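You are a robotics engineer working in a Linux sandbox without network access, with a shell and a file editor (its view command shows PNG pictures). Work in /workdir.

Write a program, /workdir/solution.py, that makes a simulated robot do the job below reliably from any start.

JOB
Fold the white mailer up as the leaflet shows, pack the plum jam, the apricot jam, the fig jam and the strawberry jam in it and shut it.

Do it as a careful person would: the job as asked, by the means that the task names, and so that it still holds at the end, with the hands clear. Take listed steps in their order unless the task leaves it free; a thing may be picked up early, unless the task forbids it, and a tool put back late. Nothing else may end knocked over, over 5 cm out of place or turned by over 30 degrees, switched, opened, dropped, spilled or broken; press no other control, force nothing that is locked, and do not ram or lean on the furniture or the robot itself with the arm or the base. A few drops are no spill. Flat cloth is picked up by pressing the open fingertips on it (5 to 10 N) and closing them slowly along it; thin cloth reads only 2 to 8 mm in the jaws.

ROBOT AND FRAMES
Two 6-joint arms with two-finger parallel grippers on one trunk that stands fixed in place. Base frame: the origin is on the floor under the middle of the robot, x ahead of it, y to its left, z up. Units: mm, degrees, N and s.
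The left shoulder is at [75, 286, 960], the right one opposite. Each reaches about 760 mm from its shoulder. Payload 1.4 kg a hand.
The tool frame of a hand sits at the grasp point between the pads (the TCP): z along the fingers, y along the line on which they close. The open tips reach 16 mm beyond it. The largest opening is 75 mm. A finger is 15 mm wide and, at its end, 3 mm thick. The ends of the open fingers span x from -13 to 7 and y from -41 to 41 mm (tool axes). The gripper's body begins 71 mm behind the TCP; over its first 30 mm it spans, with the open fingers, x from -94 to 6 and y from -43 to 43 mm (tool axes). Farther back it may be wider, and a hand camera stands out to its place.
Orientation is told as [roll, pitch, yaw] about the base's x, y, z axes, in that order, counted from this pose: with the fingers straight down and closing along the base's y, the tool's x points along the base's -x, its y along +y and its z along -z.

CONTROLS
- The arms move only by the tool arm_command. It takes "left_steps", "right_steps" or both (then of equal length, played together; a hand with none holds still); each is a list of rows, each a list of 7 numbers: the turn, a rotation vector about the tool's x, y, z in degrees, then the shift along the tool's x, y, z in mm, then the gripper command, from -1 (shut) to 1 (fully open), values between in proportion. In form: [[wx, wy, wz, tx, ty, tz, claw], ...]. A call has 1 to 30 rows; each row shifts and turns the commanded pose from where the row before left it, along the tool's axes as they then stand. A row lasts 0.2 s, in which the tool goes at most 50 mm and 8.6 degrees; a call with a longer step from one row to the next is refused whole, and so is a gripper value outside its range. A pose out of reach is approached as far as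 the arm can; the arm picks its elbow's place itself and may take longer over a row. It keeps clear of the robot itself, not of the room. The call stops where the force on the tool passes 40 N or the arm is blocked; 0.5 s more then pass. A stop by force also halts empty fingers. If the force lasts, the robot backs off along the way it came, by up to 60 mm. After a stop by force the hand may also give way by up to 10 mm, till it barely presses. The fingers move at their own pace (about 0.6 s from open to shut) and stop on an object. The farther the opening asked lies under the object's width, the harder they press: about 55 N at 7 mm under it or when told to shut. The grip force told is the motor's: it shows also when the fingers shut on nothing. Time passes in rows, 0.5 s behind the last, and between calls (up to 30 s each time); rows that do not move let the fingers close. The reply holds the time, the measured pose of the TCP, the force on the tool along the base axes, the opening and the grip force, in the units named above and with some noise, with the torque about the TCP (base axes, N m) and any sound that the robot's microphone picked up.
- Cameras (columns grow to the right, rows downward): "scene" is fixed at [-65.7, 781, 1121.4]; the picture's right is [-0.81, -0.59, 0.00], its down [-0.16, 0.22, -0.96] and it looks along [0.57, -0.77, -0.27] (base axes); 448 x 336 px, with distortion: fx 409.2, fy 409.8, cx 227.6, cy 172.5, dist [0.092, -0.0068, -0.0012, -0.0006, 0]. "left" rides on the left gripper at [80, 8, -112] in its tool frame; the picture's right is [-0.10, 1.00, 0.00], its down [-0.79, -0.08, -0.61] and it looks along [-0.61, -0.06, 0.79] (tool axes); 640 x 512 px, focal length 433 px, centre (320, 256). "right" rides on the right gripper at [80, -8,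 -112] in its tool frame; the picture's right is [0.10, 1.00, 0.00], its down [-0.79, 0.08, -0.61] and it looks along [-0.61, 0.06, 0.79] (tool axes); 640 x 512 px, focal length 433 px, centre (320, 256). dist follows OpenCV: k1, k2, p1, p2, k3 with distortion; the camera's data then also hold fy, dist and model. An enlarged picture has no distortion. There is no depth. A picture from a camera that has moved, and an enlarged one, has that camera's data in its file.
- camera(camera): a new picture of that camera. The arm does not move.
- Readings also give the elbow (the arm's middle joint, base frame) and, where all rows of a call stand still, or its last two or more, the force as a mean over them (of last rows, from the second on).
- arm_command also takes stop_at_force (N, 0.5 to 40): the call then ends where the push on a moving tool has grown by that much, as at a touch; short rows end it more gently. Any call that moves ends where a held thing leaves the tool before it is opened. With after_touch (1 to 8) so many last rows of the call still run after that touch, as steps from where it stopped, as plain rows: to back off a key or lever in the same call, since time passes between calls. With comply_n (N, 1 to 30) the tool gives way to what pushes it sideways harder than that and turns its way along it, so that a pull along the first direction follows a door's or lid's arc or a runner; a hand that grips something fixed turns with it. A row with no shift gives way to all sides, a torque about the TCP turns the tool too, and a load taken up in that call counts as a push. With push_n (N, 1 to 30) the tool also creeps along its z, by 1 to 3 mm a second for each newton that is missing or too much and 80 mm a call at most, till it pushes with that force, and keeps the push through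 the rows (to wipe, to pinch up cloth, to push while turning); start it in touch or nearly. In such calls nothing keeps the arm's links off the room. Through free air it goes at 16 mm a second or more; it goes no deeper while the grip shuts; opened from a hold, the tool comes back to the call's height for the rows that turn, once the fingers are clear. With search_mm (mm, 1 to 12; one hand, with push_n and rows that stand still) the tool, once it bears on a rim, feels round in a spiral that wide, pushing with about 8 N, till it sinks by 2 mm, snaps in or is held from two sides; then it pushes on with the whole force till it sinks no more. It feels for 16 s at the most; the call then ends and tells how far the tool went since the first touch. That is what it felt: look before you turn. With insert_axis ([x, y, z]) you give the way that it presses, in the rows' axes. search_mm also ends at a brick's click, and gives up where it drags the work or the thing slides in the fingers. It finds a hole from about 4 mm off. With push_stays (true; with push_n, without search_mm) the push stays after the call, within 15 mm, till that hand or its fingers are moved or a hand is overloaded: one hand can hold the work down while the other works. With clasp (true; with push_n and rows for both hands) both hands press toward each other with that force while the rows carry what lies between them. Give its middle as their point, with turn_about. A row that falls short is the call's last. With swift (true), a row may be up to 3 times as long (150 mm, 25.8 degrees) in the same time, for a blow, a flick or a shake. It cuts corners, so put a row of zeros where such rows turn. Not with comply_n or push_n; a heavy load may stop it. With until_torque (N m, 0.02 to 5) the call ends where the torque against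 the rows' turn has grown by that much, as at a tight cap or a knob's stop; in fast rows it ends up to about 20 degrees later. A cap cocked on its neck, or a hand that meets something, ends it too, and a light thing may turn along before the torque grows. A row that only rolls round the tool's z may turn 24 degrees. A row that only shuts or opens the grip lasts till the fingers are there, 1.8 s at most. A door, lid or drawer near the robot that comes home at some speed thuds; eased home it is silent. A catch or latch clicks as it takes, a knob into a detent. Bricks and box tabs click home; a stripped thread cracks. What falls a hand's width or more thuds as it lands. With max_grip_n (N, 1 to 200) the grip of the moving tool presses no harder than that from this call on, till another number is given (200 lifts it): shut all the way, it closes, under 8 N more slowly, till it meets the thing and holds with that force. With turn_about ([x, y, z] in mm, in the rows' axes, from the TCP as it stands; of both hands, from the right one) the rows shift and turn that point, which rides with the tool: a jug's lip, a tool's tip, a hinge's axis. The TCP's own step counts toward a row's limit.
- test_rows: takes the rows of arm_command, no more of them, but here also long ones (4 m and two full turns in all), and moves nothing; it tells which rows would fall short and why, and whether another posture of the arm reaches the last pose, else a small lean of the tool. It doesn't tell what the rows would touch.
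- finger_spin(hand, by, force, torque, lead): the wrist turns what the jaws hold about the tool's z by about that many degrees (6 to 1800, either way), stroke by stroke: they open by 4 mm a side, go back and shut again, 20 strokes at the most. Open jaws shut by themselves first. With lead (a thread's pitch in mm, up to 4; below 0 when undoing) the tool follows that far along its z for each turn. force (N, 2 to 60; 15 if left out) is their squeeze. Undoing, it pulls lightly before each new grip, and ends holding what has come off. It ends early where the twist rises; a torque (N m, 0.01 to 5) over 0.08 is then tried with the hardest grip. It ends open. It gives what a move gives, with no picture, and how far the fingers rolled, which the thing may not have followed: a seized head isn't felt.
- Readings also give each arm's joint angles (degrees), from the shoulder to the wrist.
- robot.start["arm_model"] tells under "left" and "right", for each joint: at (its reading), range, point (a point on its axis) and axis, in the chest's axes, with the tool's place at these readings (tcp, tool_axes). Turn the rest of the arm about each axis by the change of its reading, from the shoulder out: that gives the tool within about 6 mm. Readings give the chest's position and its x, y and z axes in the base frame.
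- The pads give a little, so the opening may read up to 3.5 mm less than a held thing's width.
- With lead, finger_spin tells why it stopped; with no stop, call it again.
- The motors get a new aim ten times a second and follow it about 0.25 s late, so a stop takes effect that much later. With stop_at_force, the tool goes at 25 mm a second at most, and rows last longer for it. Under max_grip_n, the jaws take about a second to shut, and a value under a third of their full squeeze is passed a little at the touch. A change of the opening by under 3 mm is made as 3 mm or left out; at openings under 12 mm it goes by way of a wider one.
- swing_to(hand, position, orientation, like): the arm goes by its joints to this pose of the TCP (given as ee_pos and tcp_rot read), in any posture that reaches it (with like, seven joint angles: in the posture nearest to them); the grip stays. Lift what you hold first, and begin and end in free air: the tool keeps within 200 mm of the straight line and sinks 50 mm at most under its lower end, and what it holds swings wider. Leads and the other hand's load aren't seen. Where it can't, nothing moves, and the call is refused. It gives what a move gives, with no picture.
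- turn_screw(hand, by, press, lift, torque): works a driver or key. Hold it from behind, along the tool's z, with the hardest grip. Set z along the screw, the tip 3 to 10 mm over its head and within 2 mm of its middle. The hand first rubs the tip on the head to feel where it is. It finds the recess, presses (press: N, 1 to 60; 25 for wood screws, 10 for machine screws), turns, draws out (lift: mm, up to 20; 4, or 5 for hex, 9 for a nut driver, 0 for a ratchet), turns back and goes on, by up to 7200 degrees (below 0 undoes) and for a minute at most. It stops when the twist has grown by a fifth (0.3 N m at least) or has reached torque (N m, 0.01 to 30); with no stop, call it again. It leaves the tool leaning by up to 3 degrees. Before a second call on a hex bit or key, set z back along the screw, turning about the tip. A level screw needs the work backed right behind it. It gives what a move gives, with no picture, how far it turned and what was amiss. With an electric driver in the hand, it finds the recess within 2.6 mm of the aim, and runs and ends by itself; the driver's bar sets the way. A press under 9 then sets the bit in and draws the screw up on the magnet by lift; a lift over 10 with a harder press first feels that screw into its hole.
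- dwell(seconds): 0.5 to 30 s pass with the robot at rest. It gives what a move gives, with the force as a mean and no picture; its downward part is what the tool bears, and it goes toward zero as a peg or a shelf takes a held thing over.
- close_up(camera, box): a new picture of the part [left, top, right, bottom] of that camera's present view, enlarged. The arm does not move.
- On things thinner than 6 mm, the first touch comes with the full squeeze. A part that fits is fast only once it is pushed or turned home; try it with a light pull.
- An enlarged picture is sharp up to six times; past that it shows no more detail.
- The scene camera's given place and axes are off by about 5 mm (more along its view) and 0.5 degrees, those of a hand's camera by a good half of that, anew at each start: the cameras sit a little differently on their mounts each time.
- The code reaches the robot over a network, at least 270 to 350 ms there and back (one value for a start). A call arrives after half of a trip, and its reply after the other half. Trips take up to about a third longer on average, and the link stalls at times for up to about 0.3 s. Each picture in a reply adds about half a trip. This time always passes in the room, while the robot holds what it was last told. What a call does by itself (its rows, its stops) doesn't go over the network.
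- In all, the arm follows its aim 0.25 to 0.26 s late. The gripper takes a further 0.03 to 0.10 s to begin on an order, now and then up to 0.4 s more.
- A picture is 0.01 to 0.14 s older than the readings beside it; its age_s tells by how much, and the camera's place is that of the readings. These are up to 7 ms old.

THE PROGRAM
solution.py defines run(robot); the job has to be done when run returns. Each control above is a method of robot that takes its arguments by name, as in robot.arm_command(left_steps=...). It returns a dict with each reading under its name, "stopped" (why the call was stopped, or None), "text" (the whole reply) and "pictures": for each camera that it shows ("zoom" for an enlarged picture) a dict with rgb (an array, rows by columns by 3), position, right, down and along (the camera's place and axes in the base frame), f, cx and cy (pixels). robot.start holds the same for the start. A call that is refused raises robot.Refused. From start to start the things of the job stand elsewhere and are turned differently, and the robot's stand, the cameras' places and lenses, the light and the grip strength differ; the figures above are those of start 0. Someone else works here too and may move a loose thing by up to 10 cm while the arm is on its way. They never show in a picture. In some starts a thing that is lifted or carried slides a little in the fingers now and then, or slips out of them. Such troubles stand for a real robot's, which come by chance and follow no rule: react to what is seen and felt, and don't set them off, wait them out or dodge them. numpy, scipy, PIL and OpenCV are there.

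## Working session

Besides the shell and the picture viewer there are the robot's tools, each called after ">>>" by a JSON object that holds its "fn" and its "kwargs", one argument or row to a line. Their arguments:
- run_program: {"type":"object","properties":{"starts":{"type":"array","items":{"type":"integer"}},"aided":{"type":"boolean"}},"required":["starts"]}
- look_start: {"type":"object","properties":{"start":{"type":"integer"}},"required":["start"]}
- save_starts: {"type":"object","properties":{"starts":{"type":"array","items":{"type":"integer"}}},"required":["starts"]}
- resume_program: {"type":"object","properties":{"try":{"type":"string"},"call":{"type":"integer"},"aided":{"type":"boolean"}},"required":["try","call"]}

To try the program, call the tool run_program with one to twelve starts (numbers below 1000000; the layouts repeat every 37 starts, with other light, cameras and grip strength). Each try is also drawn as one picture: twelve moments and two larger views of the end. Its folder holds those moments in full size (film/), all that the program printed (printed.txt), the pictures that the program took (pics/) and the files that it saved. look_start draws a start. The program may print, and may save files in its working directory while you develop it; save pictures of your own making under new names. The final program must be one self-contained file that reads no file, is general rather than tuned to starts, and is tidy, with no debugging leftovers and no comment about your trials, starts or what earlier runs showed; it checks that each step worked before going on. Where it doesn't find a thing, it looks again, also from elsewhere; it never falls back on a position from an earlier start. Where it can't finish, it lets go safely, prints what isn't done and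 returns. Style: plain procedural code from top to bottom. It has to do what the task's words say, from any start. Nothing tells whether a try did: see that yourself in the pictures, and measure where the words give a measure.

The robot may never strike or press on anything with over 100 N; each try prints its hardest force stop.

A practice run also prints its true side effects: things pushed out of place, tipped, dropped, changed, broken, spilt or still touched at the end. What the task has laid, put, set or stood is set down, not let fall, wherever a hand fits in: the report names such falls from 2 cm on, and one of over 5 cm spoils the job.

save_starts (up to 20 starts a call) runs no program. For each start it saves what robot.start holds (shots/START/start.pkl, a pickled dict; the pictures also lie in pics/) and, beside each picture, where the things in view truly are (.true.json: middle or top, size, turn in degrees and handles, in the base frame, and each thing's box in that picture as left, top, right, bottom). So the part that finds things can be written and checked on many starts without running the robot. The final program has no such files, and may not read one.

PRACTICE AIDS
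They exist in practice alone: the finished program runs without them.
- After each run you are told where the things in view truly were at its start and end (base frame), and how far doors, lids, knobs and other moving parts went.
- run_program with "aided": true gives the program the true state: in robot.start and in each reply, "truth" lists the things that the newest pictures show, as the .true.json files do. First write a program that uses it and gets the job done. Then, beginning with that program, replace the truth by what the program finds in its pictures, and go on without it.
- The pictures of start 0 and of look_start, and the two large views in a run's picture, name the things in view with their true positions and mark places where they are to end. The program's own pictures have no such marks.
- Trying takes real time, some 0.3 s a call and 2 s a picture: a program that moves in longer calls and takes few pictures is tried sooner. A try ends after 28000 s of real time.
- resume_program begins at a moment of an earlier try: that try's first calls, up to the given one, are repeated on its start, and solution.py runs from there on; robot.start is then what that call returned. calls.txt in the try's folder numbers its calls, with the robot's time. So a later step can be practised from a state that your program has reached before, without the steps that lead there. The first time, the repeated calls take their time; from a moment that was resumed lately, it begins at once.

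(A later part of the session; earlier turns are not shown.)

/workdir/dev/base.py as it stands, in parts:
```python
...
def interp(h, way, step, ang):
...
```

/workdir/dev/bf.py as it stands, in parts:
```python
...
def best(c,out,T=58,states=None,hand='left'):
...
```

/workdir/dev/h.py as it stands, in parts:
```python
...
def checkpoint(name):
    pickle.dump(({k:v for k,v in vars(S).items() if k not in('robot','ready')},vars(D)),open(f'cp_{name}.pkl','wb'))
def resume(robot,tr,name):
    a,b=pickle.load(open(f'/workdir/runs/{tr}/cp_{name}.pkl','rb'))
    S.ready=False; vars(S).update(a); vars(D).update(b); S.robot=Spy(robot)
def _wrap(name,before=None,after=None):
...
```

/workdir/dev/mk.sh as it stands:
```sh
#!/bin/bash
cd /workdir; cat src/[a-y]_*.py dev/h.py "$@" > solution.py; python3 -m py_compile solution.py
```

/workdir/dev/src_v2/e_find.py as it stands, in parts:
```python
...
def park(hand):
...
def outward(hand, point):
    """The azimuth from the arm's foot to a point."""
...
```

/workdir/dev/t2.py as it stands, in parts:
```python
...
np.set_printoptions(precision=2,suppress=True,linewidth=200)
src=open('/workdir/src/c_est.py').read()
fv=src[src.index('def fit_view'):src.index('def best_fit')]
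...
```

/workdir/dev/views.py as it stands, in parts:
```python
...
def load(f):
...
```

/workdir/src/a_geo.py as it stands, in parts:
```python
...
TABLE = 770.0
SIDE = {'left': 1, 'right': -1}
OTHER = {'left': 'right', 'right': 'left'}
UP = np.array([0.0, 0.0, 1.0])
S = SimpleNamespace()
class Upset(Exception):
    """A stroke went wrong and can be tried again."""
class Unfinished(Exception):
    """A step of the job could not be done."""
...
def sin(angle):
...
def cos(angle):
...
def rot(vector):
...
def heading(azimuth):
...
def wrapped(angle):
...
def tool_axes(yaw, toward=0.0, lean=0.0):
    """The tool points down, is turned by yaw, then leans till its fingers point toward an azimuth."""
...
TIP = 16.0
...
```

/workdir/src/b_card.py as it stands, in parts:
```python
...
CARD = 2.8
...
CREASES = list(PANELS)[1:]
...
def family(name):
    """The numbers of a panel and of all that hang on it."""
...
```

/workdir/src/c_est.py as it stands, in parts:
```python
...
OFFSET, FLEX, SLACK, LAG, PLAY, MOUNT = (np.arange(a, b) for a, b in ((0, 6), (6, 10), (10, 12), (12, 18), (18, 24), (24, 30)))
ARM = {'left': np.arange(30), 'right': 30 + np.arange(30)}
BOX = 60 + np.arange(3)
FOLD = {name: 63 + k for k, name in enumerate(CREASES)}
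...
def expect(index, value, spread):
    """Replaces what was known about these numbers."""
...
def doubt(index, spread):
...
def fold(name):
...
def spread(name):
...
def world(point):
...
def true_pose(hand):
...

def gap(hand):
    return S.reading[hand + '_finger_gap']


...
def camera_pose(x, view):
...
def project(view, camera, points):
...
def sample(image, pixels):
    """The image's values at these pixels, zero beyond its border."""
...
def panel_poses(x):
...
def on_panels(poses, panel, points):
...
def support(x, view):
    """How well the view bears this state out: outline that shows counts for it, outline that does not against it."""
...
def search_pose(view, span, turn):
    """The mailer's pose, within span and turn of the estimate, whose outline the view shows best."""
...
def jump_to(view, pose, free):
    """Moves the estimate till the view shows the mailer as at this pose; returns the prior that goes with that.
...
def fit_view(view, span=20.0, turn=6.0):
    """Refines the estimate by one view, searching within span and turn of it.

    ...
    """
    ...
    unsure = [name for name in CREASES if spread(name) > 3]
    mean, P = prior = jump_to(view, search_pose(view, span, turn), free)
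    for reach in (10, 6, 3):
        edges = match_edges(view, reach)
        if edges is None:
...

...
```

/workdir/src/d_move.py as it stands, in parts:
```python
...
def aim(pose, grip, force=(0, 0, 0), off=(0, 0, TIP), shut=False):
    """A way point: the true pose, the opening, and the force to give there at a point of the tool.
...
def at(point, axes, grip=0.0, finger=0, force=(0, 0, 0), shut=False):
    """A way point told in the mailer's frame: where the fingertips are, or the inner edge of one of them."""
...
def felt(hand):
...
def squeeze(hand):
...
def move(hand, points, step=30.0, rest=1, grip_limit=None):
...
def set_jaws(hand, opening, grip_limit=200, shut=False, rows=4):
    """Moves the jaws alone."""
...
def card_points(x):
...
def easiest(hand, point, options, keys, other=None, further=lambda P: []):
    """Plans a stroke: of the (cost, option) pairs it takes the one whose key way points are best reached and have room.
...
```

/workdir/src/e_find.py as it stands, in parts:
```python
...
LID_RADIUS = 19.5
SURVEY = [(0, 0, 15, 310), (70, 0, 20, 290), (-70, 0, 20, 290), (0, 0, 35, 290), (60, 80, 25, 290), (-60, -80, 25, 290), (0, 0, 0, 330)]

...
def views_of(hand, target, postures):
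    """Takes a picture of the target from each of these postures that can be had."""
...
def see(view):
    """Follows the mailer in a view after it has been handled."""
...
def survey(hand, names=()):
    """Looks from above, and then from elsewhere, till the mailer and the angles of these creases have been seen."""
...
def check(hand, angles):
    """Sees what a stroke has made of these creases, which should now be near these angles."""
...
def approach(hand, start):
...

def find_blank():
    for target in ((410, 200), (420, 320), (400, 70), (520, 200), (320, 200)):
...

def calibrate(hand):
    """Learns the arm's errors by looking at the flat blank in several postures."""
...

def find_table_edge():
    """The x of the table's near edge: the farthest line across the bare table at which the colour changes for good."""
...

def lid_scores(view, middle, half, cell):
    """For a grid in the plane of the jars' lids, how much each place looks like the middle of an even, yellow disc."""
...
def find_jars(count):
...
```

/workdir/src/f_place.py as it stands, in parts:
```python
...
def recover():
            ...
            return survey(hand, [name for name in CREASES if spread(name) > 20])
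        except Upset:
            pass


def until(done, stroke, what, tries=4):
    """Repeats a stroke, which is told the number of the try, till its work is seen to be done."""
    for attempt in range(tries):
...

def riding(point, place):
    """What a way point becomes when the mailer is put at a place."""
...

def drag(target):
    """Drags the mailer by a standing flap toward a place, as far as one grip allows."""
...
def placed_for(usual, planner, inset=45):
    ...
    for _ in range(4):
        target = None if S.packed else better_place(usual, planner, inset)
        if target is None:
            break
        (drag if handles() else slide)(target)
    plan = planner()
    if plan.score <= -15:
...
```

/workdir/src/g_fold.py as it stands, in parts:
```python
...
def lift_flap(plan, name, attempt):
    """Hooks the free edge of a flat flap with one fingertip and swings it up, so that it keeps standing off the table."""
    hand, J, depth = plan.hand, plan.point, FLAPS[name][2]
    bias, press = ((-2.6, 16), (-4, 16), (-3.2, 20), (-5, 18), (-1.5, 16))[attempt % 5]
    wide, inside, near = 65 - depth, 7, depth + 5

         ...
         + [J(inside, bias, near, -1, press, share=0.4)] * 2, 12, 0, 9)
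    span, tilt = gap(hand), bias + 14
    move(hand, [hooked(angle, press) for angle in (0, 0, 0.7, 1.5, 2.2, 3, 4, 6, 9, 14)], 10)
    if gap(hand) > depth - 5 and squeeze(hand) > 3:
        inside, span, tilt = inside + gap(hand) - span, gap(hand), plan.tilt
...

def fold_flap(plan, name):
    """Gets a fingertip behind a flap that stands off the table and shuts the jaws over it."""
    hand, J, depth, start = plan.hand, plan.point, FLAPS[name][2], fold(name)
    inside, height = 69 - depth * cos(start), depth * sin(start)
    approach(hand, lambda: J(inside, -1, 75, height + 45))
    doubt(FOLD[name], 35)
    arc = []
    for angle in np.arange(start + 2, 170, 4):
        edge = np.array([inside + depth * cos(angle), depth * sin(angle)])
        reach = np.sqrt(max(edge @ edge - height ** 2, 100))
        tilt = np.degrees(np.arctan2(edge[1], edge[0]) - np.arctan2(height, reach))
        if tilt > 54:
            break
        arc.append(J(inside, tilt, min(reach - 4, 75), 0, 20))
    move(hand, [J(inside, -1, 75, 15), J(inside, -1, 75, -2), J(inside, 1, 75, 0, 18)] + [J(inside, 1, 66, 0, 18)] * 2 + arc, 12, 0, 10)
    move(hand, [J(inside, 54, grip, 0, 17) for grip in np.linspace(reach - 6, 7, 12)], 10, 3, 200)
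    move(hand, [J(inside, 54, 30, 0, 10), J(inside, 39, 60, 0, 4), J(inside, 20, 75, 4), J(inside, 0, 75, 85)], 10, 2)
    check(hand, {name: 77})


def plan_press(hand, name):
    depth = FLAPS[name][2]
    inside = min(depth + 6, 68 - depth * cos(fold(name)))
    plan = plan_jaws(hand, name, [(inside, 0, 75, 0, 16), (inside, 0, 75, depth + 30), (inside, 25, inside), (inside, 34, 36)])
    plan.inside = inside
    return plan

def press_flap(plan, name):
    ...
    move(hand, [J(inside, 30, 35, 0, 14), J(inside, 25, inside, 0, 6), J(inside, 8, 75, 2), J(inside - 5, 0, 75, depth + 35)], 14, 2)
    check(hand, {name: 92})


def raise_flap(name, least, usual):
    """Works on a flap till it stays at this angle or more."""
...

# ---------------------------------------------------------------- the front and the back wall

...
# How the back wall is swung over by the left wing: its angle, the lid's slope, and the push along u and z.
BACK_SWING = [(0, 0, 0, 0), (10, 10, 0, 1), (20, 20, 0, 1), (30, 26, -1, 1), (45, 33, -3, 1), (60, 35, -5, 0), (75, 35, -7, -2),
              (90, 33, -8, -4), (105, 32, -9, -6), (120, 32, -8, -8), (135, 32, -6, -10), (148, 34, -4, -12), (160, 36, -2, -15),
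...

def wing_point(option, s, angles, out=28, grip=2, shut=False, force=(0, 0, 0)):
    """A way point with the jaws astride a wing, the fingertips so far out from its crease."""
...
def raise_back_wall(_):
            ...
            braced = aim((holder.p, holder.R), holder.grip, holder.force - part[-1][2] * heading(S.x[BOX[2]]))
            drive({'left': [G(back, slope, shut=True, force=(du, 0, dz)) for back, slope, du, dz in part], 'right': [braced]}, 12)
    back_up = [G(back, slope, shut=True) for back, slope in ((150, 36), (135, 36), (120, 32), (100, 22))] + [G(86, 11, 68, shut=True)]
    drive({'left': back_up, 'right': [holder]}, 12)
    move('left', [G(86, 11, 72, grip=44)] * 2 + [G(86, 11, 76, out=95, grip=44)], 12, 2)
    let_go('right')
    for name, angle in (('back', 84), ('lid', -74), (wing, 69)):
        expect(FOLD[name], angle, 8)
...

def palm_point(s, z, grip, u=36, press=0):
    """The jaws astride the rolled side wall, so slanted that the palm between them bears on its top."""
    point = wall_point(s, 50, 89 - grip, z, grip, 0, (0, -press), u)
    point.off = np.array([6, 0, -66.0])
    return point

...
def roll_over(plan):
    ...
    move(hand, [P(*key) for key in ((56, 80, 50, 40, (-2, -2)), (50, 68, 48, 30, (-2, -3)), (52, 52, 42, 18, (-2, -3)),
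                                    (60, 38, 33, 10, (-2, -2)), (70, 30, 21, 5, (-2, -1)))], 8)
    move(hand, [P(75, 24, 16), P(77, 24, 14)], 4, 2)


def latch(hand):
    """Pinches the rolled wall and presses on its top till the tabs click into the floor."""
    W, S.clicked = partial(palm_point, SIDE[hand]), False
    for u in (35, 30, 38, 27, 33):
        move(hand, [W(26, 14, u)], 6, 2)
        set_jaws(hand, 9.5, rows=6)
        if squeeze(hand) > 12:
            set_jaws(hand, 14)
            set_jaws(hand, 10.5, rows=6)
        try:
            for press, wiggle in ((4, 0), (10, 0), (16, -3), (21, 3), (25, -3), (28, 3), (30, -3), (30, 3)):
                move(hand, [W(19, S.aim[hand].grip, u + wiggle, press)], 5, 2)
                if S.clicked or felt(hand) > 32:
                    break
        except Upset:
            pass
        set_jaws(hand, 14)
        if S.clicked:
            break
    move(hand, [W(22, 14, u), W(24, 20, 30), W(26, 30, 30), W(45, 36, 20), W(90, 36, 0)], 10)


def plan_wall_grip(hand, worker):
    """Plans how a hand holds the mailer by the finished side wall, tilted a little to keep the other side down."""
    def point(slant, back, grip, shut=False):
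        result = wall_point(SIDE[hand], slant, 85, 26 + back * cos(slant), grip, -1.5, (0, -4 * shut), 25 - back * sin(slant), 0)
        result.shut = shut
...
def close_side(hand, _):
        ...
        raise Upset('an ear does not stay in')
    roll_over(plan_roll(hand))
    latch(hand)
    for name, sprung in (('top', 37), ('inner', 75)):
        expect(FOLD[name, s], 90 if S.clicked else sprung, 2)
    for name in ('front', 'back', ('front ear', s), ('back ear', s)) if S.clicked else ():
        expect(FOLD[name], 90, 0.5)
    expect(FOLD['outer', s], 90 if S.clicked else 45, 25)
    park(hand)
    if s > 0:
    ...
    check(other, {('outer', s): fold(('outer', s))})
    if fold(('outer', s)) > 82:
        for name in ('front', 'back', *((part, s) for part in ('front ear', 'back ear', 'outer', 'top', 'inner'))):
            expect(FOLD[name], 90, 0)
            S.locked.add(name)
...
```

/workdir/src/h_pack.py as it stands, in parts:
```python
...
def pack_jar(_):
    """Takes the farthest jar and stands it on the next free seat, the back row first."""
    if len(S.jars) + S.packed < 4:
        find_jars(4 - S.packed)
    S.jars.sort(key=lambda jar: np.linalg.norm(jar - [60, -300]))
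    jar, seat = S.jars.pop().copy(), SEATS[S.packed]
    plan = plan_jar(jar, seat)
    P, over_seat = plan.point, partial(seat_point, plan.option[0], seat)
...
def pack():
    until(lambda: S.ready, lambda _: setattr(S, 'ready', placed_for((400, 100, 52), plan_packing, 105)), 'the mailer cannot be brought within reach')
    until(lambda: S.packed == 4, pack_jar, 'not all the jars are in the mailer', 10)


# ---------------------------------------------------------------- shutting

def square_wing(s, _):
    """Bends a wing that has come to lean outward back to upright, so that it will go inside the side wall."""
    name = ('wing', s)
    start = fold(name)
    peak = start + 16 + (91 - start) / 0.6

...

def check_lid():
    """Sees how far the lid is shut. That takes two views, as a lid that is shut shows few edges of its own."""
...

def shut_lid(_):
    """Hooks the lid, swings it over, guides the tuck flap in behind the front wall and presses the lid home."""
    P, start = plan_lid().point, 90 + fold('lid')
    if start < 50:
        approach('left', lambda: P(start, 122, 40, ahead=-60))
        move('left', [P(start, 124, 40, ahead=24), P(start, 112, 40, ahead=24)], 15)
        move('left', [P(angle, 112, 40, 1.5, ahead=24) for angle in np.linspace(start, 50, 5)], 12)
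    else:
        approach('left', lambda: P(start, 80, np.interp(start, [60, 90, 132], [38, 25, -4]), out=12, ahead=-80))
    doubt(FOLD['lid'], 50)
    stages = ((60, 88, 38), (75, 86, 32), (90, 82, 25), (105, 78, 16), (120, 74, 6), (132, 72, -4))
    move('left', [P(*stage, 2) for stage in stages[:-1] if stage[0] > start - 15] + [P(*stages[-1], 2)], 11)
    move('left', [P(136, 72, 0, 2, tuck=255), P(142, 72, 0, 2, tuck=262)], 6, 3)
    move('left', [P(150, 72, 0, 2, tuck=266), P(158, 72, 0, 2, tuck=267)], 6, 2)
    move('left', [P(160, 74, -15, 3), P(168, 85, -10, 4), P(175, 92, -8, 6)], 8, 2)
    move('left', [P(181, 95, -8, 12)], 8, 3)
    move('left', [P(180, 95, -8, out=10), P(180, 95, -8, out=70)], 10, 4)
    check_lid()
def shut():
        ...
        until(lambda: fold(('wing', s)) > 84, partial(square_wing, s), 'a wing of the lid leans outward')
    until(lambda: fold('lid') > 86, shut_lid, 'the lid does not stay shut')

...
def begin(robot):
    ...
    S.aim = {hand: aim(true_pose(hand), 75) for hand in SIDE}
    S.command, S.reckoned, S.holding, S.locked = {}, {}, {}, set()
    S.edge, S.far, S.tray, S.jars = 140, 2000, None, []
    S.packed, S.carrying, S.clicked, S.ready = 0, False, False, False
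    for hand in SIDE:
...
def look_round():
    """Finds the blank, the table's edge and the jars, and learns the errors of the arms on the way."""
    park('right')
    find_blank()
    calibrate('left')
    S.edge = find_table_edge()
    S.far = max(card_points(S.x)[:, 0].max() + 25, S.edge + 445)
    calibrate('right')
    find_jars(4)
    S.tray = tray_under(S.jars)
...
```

```bash
cd /workdir && cp -r src dev/src_079 && python3 - <<'E'
def sub(f,a,b,n=1):
    s=open('src/'+f).read(); assert s.count(a)>=1,(f,a); assert n!=1 or s.count(a)==1,(f,a,s.count(a)); open('src/'+f,'w').write(s.replace(a,b))
def swap(f,start,end,new):
    s=open('src/'+f).read(); i=s.index(start); j=s.index(end,i+1) if end else len(s); open('src/'+f,'w').write(s[:i]+new+s[j:])

# ---- estimate
sub('c_est.py',"""    mean, P = prior = jump_to(view, search_pose(view, span, turn), free)
    for reach in (10, 6, 3):
""","""    rough = bool(np.diag(S.P)[ARM[view.hand][OFFSET]][3:].sum() > 9)
    mean, P = prior = jump_to(view, search_pose(view, span, turn), free)
    for reach in (30, 24, 18, 14) * rough + (10, 6, 3):
""")

# ---- finding
swap('e_find.py','def find_blank','def calibrate','''def locate(targets):
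    """Looks for the mailer at these places, whichever way it may lie, and takes the way that two views bear out best."""
    park('right')
    for target in targets:
        views = list(views_of('left', np.array([*target, TABLE]), [(0, 0, 5, 370), (70, 0, 15, 350)]))
        x, P, found = S.x, S.P, [(60, S.x, S.P)]
        for azimuth in range(0, 360 * bool(views), 40):
            S.x, S.P = x.copy(), P.copy()
            expect(BOX, (*target, azimuth), (200, 200, 90))
            if fit_view(views[0], 170, 20) > 0.5 and all(fit_view(view, 40, 8) > 0.5 for view in views[1:]):
                found.append((sum(support(S.x, view) for view in views), S.x, S.P))
        _, S.x, S.P = max(found, key=lambda fit: fit[0])
        if S.x is not x:
            S.x[BOX[2]] = wrapped(S.x[BOX[2]])
            return
    raise Unfinished('the mailer was not found')


''')
swap('e_find.py','def find_table_edge','def lid_scores','''def table_edge_in(view):
    """The x of the farthest line across the bare table at which the colour changes for good, or 0 if there is none."""
    xs = np.arange(120.0, S.x[BOX[0]] - 40, 2)
    x, y = np.meshgrid(xs, np.arange(-500.0, 700, 4))
    grid = np.dstack([x, y, np.full_like(x, TABLE)])
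    bare = cdist(grid.reshape(-1, 3), card_points(S.x)[::3]).min(axis=1).reshape(x.shape) > 16
    pixels = project(view, camera_pose(S.x, view), grid)
    tones, seen = sample(view.tones, pixels) / [0.35, 0.2], bare & (sample(view.clear, pixels) > 0.99)
    steps = [np.abs(np.roll(tones, k, axis=1) - np.roll(tones, -k, axis=1)).max(axis=2) for k in (2, 4)]
    seen = np.roll(seen, 4, axis=1) & np.roll(seen, -4, axis=1)
    shares = np.sum(np.clip(np.min(steps, axis=0), 0, 1) * seen, axis=0) / np.maximum(seen.sum(axis=0), 35)
    return xs[4:-4][shares[4:-4] > 0.85].max(initial=0)


def find_table_edge():
    """The x of the table's near edge, looked for on both sides of the blank."""
    edges = []
    for hand, s in SIDE.items():
        park(OTHER[hand])
        for x, yaw in ((230, 90), (310, 70)):
            target = np.array([x, S.x[BOX[1]] + 150 if s > 0 else -130, TABLE])
            edges += map(table_edge_in, views_of(hand, target, [(s * yaw, 0, 5, 320)]))
    return max(edges, default=0) or card_points(S.x)[:, 0].min() + 30


''')
sub('h_pack.py',"""    park('right')
    find_blank()
    calibrate('left')
    S.edge = find_table_edge()
    S.far = max(card_points(S.x)[:, 0].max() + 25, S.edge + 445)
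    calibrate('right')
""","""    locate(LIKELY)
    for hand in SIDE:
        calibrate(hand)
    S.edge = find_table_edge()
    S.far = max(card_points(S.x)[:, 0].max() + 25, S.edge + 445)
""")
sub('e_find.py',"SURVEY = [","LIKELY = [(420, 200), (420, 320), (400, 70), (520, 200), (320, 200)]\nSURVEY = [")

# ---- placing
sub('f_place.py',"""        except Upset:
            pass


def until""","""        except Upset:
            pass
    locate([S.x[BOX[:2]], *LIKELY])


def until""")
swap('f_place.py','def riding','def drag(','''def plan_slide(shift):
    def point(option, z=0, force=0, share=0):
        spot, yaw, lean = option
        azimuth = outward('left', world([*spot, 0])) - S.x[BOX[2]] + yaw
        result = at([*spot, CARD + z], tool_axes(azimuth, azimuth, lean), 70, 0, [0, 0, -force])
        result.p += share * shift
        return result

    options = [(abs(yaw) / 20 + abs(lean - 15) / 8 + np.hypot(spot[0] - 50, spot[1]) / 40, (spot, yaw, lean))
               for spot in product((50, 0, -35), (0, 45, -45)) for yaw in (0, -30, 30) for lean in (5, 15, 25, 35)]
    return easiest('left', point, options, lambda P: [P(0, 14), P(90)], further=lambda P: [P(0, 14, 1), P(90, 0, 1)])


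def slide(target):
    """Presses the open fingertips on the flat blank and slides it toward a place; it follows them most of the way."""
    shift = np.array([*(target - S.x[BOX[:2]]), 0])
    P = plan_slide(shift).point
    approach('left', lambda: P(90))
    move('left', [P(12), P(-1), P(0, 14)], 15, 2)
    way = [P(0, 14, 1), P(4, 0, 1), P(90, 0, 1)]
    S.x[BOX] += 0.7 * shift
    doubt(BOX, (30, 30, 10))
    move('left', way, 10)
    survey('left')


def plan_drag(hand, name, places):
    """Plans a drag through these places, or only through the first ones if the hand cannot follow so far."""
    crease, out, _ = FLAPS[name]

    def point(option, z=0, grip=2, shut=False, place=None):
        flip, slant, _ = option
        result = at([*crease, 22 + z], rot(slant * heading(out)) @ tool_axes(out + 90 * flip), grip, shut=shut)
        if place is not None:
            result.p, result.R = moved_with(result.p, place), rot((place[2] - S.x[BOX[2]]) * UP) @ result.R
        return result

    counts = {max(int(len(places) * share), 2) for share in (1, 0.75, 0.5, 0.3)}
    options = [(20 * (1 - count / len(places)) + abs(slant) / 6, (flip, slant, count))
               for flip in (1, -1) for slant in range(-36, 37, 6) for count in counts]
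    return easiest(hand, point, options, lambda P: [P(0, 44), P(65, 44)],
                   further=lambda P: [P(z, place=place) for place in places[P.args[0][2] - 1:0:-2] for z in (0, 65)])


''')
sub('f_place.py',"""        target = None if S.packed else better_place(usual, planner, inset)
        if target is None:
            break
        (drag if handles() else slide)(target)
""","""        target = better_place(usual, planner, inset) if handles() else None
        if target is None:
            break
        drag(target)
""")

# ---- flaps
swap('g_fold.py',"    wide, inside, near = 65","    span, tilt = gap(hand), bias + 14",'''    wide, near = 65 - depth, depth + 5

    def hooked(angle, force):
        return J(inside, bias + angle, np.hypot(span - (depth - 1) * (1 - cos(angle)), (depth - 1) * sin(angle)), 0, force, True)

    approach(hand, lambda: J(wide, -6, 75, 70))
    doubt(FOLD[name], 25)
    move(hand, [J(wide, -6, 75, 20), J(wide, -6, 75, 5), J(wide, -6, 75, 3.5, 4, share=-1)], 12, 0, 9)
    for sweep in (15, 22):
        move(hand, [J(sweep, -6, near, 3, 4, share=-1)] * 2, 12, 1)
        inside = sweep - (fingertips(hand) - world([*crease, 0])) @ heading(S.x[BOX[2]] + out) + near / 2 - sweep
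        if inside > 6:
            break
    move(hand, [J(inside, bias, near, -1, press, share=0.4)] * 2, 12, 0)
''')
sub('g_fold.py',"inside = sweep - (fingertips(hand) - world([*crease, 0])) @ heading(S.x[BOX[2]] + out) + near / 2 - sweep","inside = near / 2 - (fingertips(hand) - world([*crease, 0])) @ heading(S.x[BOX[2]] + out)")
sub('g_fold.py',"    hand, J, depth = plan.hand, plan.point, FLAPS[name][2]\n    bias","    hand, J, (crease, out, depth) = plan.hand, plan.point, FLAPS[name]\n    bias")
sub('g_fold.py',"if gap(hand) > depth - 5 and squeeze(hand) > 3:","if gap(hand) > depth - 8 and squeeze(hand) > 3:")
sub('c_est.py',"def gap(hand):","def fingertips(hand):\n    p, R = true_pose(hand)\n    return p + TIP * R[:, 2]\n\n\ndef gap(hand):")
swap('g_fold.py','def fold_flap','def plan_press','''def fold_flap(plan, name):
    """Gets a fingertip behind a flap that stands off the table and shuts the jaws over it.

    The tuck flap is folded less than the others: its spring against the front wall is what keeps the lid shut.
    """
    hand, J, depth, start = plan.hand, plan.point, FLAPS[name][2], fold(name)
    inside, height = 69 - depth * cos(start), depth * sin(start)
    most = 54 if name != 'tuck' else 44 if start < 50 else 49
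    last_grip = 7 if name != 'tuck' else inside * cos(most) + 4.5
    approach(hand, lambda: J(inside, -1, 75, height + 45))
    doubt(FOLD[name], 35)
    arc = []
    for angle in np.arange(start + 2, 170, 4):
        edge = np.array([inside + depth * cos(angle), depth * sin(angle)])
        reach = np.sqrt(max(edge @ edge - height ** 2, 100))
        tilt = np.degrees(np.arctan2(edge[1], edge[0]) - np.arctan2(height, reach))
        if tilt > most:
            break
        arc.append(J(inside, tilt, min(reach - 4, 75), 0, 20))
    move(hand, [J(inside, -1, 75, 15), J(inside, -1, 75, -2), J(inside, 1, 75, 0, 18)] + [J(inside, 1, 66, 0, 18)] * 2 + arc, 12, 0, 10)
    move(hand, [J(inside, most, grip, 0, 17) for grip in np.linspace(max(reach - 6, last_grip), last_grip, 12)], 10, 3, 200)
    move(hand, [J(inside, most, last_grip + 23, 0, 10), J(inside, most - 15, 60, 0, 4), J(inside, 20, 75, 4), J(inside, 0, 75, 85)], 10, 2)
    check(hand, {name: 23 + most})


''')
sub('g_fold.py',"    check(hand, {name: 92})\n\n\ndef raise_flap","    S.pressed.add(name)\n    check(hand, {name: 92})\n\n\ndef raise_flap")
swap('g_fold.py','def raise_flap','# ---------------------------------------------------------------- the front and','''def next_stroke(hand, name, attempt):
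    """The planner and the stroke that take a flap one step further."""
    if fold(name) < 13:
        return lambda: plan_lift(hand, name), partial(lift_flap, name=name, attempt=attempt)
    if fold(name) < 60 or name not in WINGS:
        return lambda: plan_fold(hand, name, fold(name)), partial(fold_flap, name=name)
    return lambda: plan_press(hand, name), partial(press_flap, name=name)


def raise_handle(attempt):
    """Works on the flap that is best within reach, to drag the blank by. If none is, slides the blank nearer."""
    def merit(choice):
        score = min(next_stroke(*choice, attempt)[0]().score, plan_fold(*choice, 25).score, 9)
        return score + 6 * (fold(choice[1]) >= 13) + 2 * (choice[0] == 'left') + 2 * (choice[1] in WINGS)

    choice = max(product(SIDE, [*WINGS, 'front', 'tuck']), key=merit)
    if merit(choice) < 4:
        return slide(np.array([max(365, S.edge + 45), 195]))
    planner, stroke = next_stroke(*choice, attempt)
    stroke(planner())


def raise_flap(name, least, usual):
    """Works on a flap till it stays at this angle or more; a wing also till it has been pressed."""
    def stroke(attempt):
        planner, work = next_stroke('left', name, attempt)
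        work(placed_for(usual, planner))

    until(lambda: fold(name) >= least and (name in S.pressed or name not in WINGS), stroke, 'a flap could not be raised', 10)


def crease_flaps():
    """Creases what cannot be backed up later: the lid's wings and tuck, and the inner walls."""
    until(handles, raise_handle, 'no flap could be raised', 12)
    for name in sorted(WINGS, key=fold, reverse=True):
        raise_flap(name, 84, (365, 195, 12))
    for name in (('inner', 1), ('inner', -1)):
        raise_flap(name, 13, (385, 200, 8))
    raise_flap('tuck', 60, (360, 185, 62))


''')
sub('h_pack.py',"S.command, S.reckoned, S.holding, S.locked = {}, {}, {}, set()","S.command, S.reckoned, S.holding, S.locked, S.pressed = {}, {}, {}, set(), set()")
sub('h_pack.py',"S.packed, S.carrying, S.clicked, S.ready = 0, False, False, False","S.packed, S.carrying, S.clicked = 0, False, False")

# ---- back wall
swap('g_fold.py','BACK_SWING = [','def wing_point','''BACK_SWING = [(0, 0, 0, 0), (10, 10, 0, 1), (20, 20, 0, 1), (30, 26, -1, 1), (45, 33, -3, 1), (60, 30, -5, 0), (75, 22, -7, -2),
              (90, 15, -9, -3), (105, 14, -9, -4), (120, 19, -8, -6), (135, 26, -6, -9), (148, 32, -4, -12), (160, 36, -2, -15),
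              (166, 38, -1, -18)]


''')
sub('g_fold.py',"""'right': [braced]}, 12)
""","""'right': [braced]}, 12)
            if np.linalg.norm(true_pose('left')[0] - S.aim['left'].p) > 30:
                raise Upset('the back wall has jammed')
""")
sub('g_fold.py',"for name, angle in (('back', 84), ('lid', -74), (wing, 69)):","for name, angle in (('back', 84), ('lid', -74), (wing, 69), ('front', 81)):")

# ---- roll and latch
sub('g_fold.py',"""                                    (60, 38, 33, 10, (-2, -2)), (70, 30, 21, 5, (-2, -1)))], 8)
    move(hand, [P(75, 24, 16), P(77, 24, 14)], 4, 2)
""","""                                    (58, 36, 36, 10, (-2, -2)), (64, 26, 29, 5, (-2, -1)))], 8)
    move(hand, [P(71, 28, 20), P(76, 33, 13), P(77, 36, 11)], 4, 2)
""")
swap('g_fold.py','def latch','def plan_wall_grip','''def latch(hand):
    """Pinches the rolled wall and presses on its top till the tabs click into the floor.

    Where the tabs have caught on the floor short of their slots, the jaws comb the inner wall up to free them.
    """
    W = partial(palm_point, SIDE[hand])
    for u in (33, 28, 37, 25, 33, 30):
        if S.clicked:
            break
        move(hand, [W(30, 13, u)], 6, 2)
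        set_jaws(hand, 9.5, 9, True, 8)
        if gap(hand) > 10.4:
            move(hand, [W(30, 22, u), W(24, 22, u)], 6, 2, 200)
            move(hand, [W(30, 15, u), W(40, 9.5, u, shut=True)], 3, 5, 12)
        try:
            for press, wiggle in ((4, 0), (10, 0), (16, -3), (21, 3), (25, -3), (28, 3), (30, -3), (30, 3)):
                move(hand, [W(19, 9.5, u + wiggle, press, True)], 5, 2, 4.5)
                if S.clicked or felt(hand) > 32:
                    break
        except Upset:
            pass
        set_jaws(hand, 14)
    move(hand, [W(22, 14, 30), W(24, 20, 30), W(26, 30, 30), W(45, 36, 20), W(90, 36, 0)], 10)


''')
sub('g_fold.py',"def palm_point(s, z, grip, u=36, press=0):","def palm_point(s, z, grip, u=36, press=0, shut=False):")
sub('g_fold.py',"    point.off = np.array([6, 0, -66.0])\n","    point.off, point.shut = np.array([6, 0, -66.0]), shut\n")
sub('g_fold.py',"    roll_over(plan_roll(hand))\n","    S.clicked = False\n    roll_over(plan_roll(hand))\n")
sub('g_fold.py',"""    for name, sprung in (('top', 37), ('inner', 75)):
        expect(FOLD[name, s], 90 if S.clicked else sprung, 2)
    for name in ('front', 'back', ('front ear', s), ('back ear', s)) if S.clicked else ():
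        expect(FOLD[name], 90, 0.5)
    expect(FOLD['outer', s], 90 if S.clicked else 45, 25)
""","""    clicked, parts = S.clicked, ['front', 'back', *((part, s) for part in ('front ear', 'back ear', 'outer', 'top', 'inner'))]
    for name in parts if clicked else ():
        expect(FOLD[name], 90, 1)
    for name, sprung in (('outer', 45), ('top', 37), ('inner', 75)) if not clicked else ():
        expect(FOLD[name, s], sprung, 20)
""")
sub('g_fold.py',"""    if fold(('outer', s)) > 82:
        for name in ('front', 'back', *((part, s) for part in ('front ear', 'back ear', 'outer', 'top', 'inner'))):
""","""    if clicked and fold(('outer', s)) > 82:
        for name in parts:
""")

# ---- packing, shutting
sub('h_pack.py',"""    if len(S.jars) + S.packed < 4:
        find_jars(4 - S.packed)
""","""    if len(S.jars) + S.packed < 4:
        find_jars(4 - S.packed)
    if not S.packed:
        placed_for((400, 100, 52), plan_packing, 105)
""")
swap('h_pack.py',"    until(lambda: S.ready","    until(lambda: S.packed == 4","")
sub('h_pack.py',"peak = start + 16 + (91 - start) / 0.6","peak = start + 16 + (94 - start) / 0.6")
swap('h_pack.py','def check_lid','def shut_lid','''def frame_support(x, view):
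    """How well the frame that is printed on the lid shows where this state has it."""
    steps = np.arange(-4.0, 4.1, 0.5)
    points = (FRAME[:, None, :3] + steps[:, None] * FRAME[:, None, 3:]).reshape(-1, 3)
    pixels = project(view, camera_pose(x, view), on_panels(panel_poses(x), np.full(len(points), family('lid')[0]), points))
    bright = sample(view.tones[..., 0], pixels).reshape(len(FRAME), -1)
    line = np.clip((np.minimum(bright[:, :-8], bright[:, 8:]) - bright[:, 4:-4]) / 0.1, 0, 1) * (1 - 0.25 * np.abs(steps[4:-4]))
    return np.sum((line.max(axis=1) - 0.2) * sample(view.clear, pixels).reshape(len(FRAME), -1).min(axis=1))


def check_lid():
    """Sees how far the lid is shut. That takes several views, as a lid that is shut shows few edges of its own."""
    angles, scores = np.r_[-80.0:70:3, 70:94], []
    for view in views_of('left', world([0, 0, 40]), SURVEY):
        expect(FOLD['lid'], 88, 40)
        if see(view):
            states = [np.where(np.arange(len(S.x)) == FOLD['lid'], angle, S.x) for angle in angles]
            scores.append([support(x, view) + 2 * frame_support(x, view) for x in states])
        if len(scores) == 3:
            return expect(FOLD['lid'], angles[np.argmax(np.sum(scores, axis=0))], 2)
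    expect(FOLD['lid'], 30, 50)
    raise Upset('the lid cannot be made out')


''')
sub('h_pack.py',"# ---------------------------------------------------------------- shutting\n","""# ---------------------------------------------------------------- shutting

# Points of the frame that is printed on the outside of the lid, each with the way across its line.
FRAME = np.array([(220, v, -CARD / 2, 1, 0, 0) for v in range(-55, 56, 3)]
                 + [(u, 66 * s, -CARD / 2, 0, 1, 0) for u in range(170, 211, 4) for s in (1, -1)])

""")
swap('h_pack.py',"    if start < 50:\n        approach('left', lambda: P(start, 122","    move('left', [P(181, 95, -8, 12)]",'''    if start < 50:
        approach('left', lambda: P(start, 122, 40, ahead=-60))
        move('left', [P(start, 124, 40, ahead=24), P(start, 112, 40, ahead=24)], 15)
        move('left', [P(angle, 112, 40, 1.5, ahead=24) for angle in np.linspace(start, 50, 5)], 12)
    else:
        approach('left', lambda: P(start, 80, np.interp(start, [60, 90, 132], [38, 25, -4]), out=12, ahead=-80))
    doubt(FOLD['lid'], 50)
    if start < 160:
        stages = ((60, 88, 38), (75, 86, 32), (90, 82, 25), (105, 78, 16), (120, 74, 6), (132, 72, -4))
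        move('left', [P(*stage, 2) for stage in stages[:-1] if stage[0] > start - 15] + [P(*stages[-1], 2)], 11)
        move('left', [P(136, 72, 0, 2, tuck=255), P(142, 72, 0, 2, tuck=262)], 6, 3)
        move('left', [P(150, 72, 0, 2, tuck=266), P(158, 72, 0, 2, tuck=267)], 6, 2)
    move('left', [P(160, 74, -15, 3), P(168, 85, -10, 4), P(175, 92, -8, 6)], 8, 2)
''')
sub('h_pack.py',"until(lambda: fold('lid') > 86, shut_lid,","until(lambda: fold('lid') > 86.5, shut_lid,")
E
cat > dev/t4.py <<'E'
import sys
sys.argv=sys.argv[:1]
exec(open('/workdir/dev/views.py').read().split("if __name__")[0])
np.set_printoptions(precision=0,suppress=True,linewidth=200)
for d in ['079_start%d'%s for s in (5,83,68,8,87,44,53)]+['078_start0','078_start35']:
    sc=[]; angles=np.r_[70:94.]
    for f in sorted(glob.glob(f'/workdir/runs/{d}/v*.pkl'))[-2:]:
        v,tb,tf,T=load(f); S.locked=set(n for n in CREASES if spread(n)==0); expect(FOLD['lid'],88,40); see(v)
        X=[np.where(np.arange(len(S.x)) == FOLD['lid'], a, S.x) for a in angles]
        sc.append([[support(x,v),frame_support(x,v)] for x in X])
    sc=np.array(sc); print(d,tf['lid'],'outline',angles[sc[...,0].sum(0).argmax()],'frame',angles[sc[...,1].argmax(1)],angles[sc[...,1].sum(0).argmax()],sc[...,1].sum(0).max().round(),'both',angles[(sc@[1,2]).sum(0).argmax()])
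E
python3 dev/t4.py
```

```text
079_start5 81.6 outline 93.0 frame [84. 84.] 84.0 79.0 both 84.0
079_start83 85.1 outline 93.0 frame [88. 87.] 87.0 79.0 both 88.0
079_start68 91.3 outline 93.0 frame [91. 93.] 92.0 75.0 both 92.0
079_start8 91.4 outline 93.0 frame [93. 93.] 93.0 80.0 both 93.0
079_start87 89.9 outline 93.0 frame [90. 92.] 91.0 83.0 both 92.0
079_start44 89.6 outline 93.0 frame [90. 92.] 91.0 78.0 both 92.0
079_start53 90.0 outline 93.0 frame [92. 92.] 92.0 83.0 both 92.0
078_start0 91.2 outline 91.0 frame [70. 92.] 92.0 34.0 both 92.0
078_start35 91.5 outline 93.0 frame [93. 93.] 93.0 52.0 both 93.0
```

```bash
cd /workdir && sed -i "s/support(x, view) + 2 \* frame_support/support(x, view) + 4 * frame_support/; s/fold('lid') > 86.5/fold('lid') > 88.5/" src/h_pack.py && sed -i "s/if k not in('robot','ready')/if k!='robot'/; s/S.ready=False; vars(S)/S.pressed=set(WINGS); vars(S)/" dev/h.py && dev/mk.sh && (python3 dev/dry.py $(seq 0 2 36) > /tmp/d0.txt 2>&1 & python3 dev/dry.py $(seq 1 2 36) > /tmp/d1.txt 2>&1; wait; cat /tmp/d0.txt /tmp/d1.txt | sort -n | cut -c1-260)
```

```text
0 e236 f681 t950 cpu9 >365,195,12 >350,195,12 >360,185,62 >390,160,22 >390,195,0 >400,100,52 lid:10
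Stopped because the right side wall is not locked. Not done: folding the mailer up, packing the jars, shutting the lid.
1 e186 f631 t933 cpu8 >360,185,62 >375,180,22 >390,195,0 >400,100,52 lid:10
2 e286 f768 t930 cpu8 >350,195,12 >360,185,62 >390,160,22 >390,195,0 >400,100,52 lid:10
3 e286 f769 t942 cpu8 >365,195,12 >350,215,5 >360,185,62 >390,160,22 >390,195,0 >400,100,52 lid:10
4 e336 f781 t942 cpu9 >381,195,12 >381,255,-3 >381,185,62 >390,160,22 >390,195,0 >441,100,52 lid:8
5 e286 f766 t954 cpu18 >350,235,5 >385,240,8 >360,185,62 >390,200,22 >345,255,-7 >390,150,10 >400,100,52 lid:10
6 e286 f758 t950 cpu12 fold_fl:4 >365,195,12 >350,195,12 >360,185,62 >390,160,22 >390,195,0 >400,100,52 lid:10
7 e236 f687 t940 cpu37 >335,215,4 >360,205,55 >330,200,7 >345,255,-7 >390,150,10 >370,140,52 lid:9
8 e336 f791 t957 cpu15 >s381,195 >381,255,-3 >381,185,62 >390,160,22 >390,195,0 >441,100,52 lid:8
9 e286 f787 t939 cpu11 >365,195,12 >350,195,12 >360,185,62 >390,180,22 >375,195,-7 >400,100,52 lid:10
10 e236 f720 t931 cpu10 >350,195,12 >360,185,62 >390,160,22 >390,195,0 >400,100,52 lid:10
11 e286 f743 t939 cpu11 >350,215,12 >360,185,62 >375,200,15 >375,195,-8 >390,150,10 >400,120,60 lid:11
12 e186 f645 t944 cpu9 >350,195,19 >360,185,62 >390,160,22 >390,195,0 >400,100,52 lid:10
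13 e336 f781 t942 cpu11 >381,195,12 >381,235,-3 >381,185,62 >390,160,22 >390,195,0 >441,100,52 lid:8
14 e186 f654 t941 cpu9 >350,195,12 >360,185,62 >390,160,22 >390,195,0 >400,100,52 lid:10
15 e236 f752 t928 cpu7 >350,195,12 >360,185,62 >390,160,22 >390,195,0 >400,100,52 lid:10
16 e336 f781 t948 cpu10 >s381,195 >381,255,-3 >381,185,62 >390,160,22 >390,195,0 >441,100,52 lid:8
17 e336 f781 t928 cpu12 >381,255,-3 >381,185,62 >390,180,22 >390,215,0 >441,100,52 lid:8
18 e186 f631 t939 cpu9 >335,195,-3 >360,185,62 >375,180,22 >390,195,0 >400,100,52 lid:10
19 e236 f681 t946 cpu8 >365,195,12 >350,215,5 >360,185,62 >390,160,22 >375,195,0 >400,100,52 lid:10
20 e336 f781 t930 cpu10 >381,255,-3 >381,185,62 >390,160,22 >390,195,0 >441,100,52 lid:8
21 e336 f781 t960 cpu10 >381,195,12 >381,195,12 >381,235,-3 >381,185,62 >390,160,22 >390,215,0 >441,100,52 lid:8
22 e336 f781 t942 cpu10 >381,195,12 >381,255,-3 >381,185,62 >390,160,22 >390,195,0 >441,100,52 lid:8
23 e286 f731 t931 cpu7 >350,195,12 >360,185,62 >390,160,22 >390,195,0 >400,100,52 lid:10
24 e236 f681 t917 cpu7 >360,185,62 >390,160,22 >390,195,0 >400,100,52 lid:10
25 e236 f695 t917 cpu7 >360,185,62 >390,160,22 >390,195,0 >400,100,52 lid:10
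26 e236 f681 t955 cpu8 >365,195,12 >350,195,12 >360,185,62 >390,160,22 >390,195,0 >400,100,52 lid:10
27 e336 f781 t466 cpu14 >381,255,-11 >385,260,30 >381,205,69 >405,240,30 RECOVER
28 e336 f781 t927 cpu8 >381,255,-3 >381,185,62 >390,160,22 >390,195,0 >441,100,52 lid:8
29 e286 f731 t931 cpu8 >350,195,12 >360,185,62 >390,160,22 >375,195,0 >400,100,52 lid:10
30 e336 f797 t942 cpu10 >381,195,12 >381,255,-3 >381,185,62 >390,160,22 >390,215,0 >441,100,52 lid:8
31 e336 f781 t927 cpu10 >381,255,-3 >381,185,62 >390,200,22 >390,195,0 >441,100,52 lid:8
32 e336 f781 t948 cpu10 >s381,195 >381,255,-3 >381,185,62 >390,160,22 >390,195,0 >441,100,52 lid:8
33 e286 f773 t942 cpu12 >365,195,12 >350,195,12 >360,185,62 >390,160,22 >390,195,0 >400,100,52 lid:10
34 e286 f731 t928 cpu11 >350,195,12 >360,185,62 >390,160,22 >375,195,-7 >400,100,52 lid:10
35 e286 f731 t929 cpu10 >350,195,12 >360,185,62 >390,160,22 >375,195,0 >400,100,52 lid:10
36 e286 f747 t935 cpu9 >350,195,12 >360,185,62 >390,160,22 >390,195,0 >400,100,52 lid:10
```

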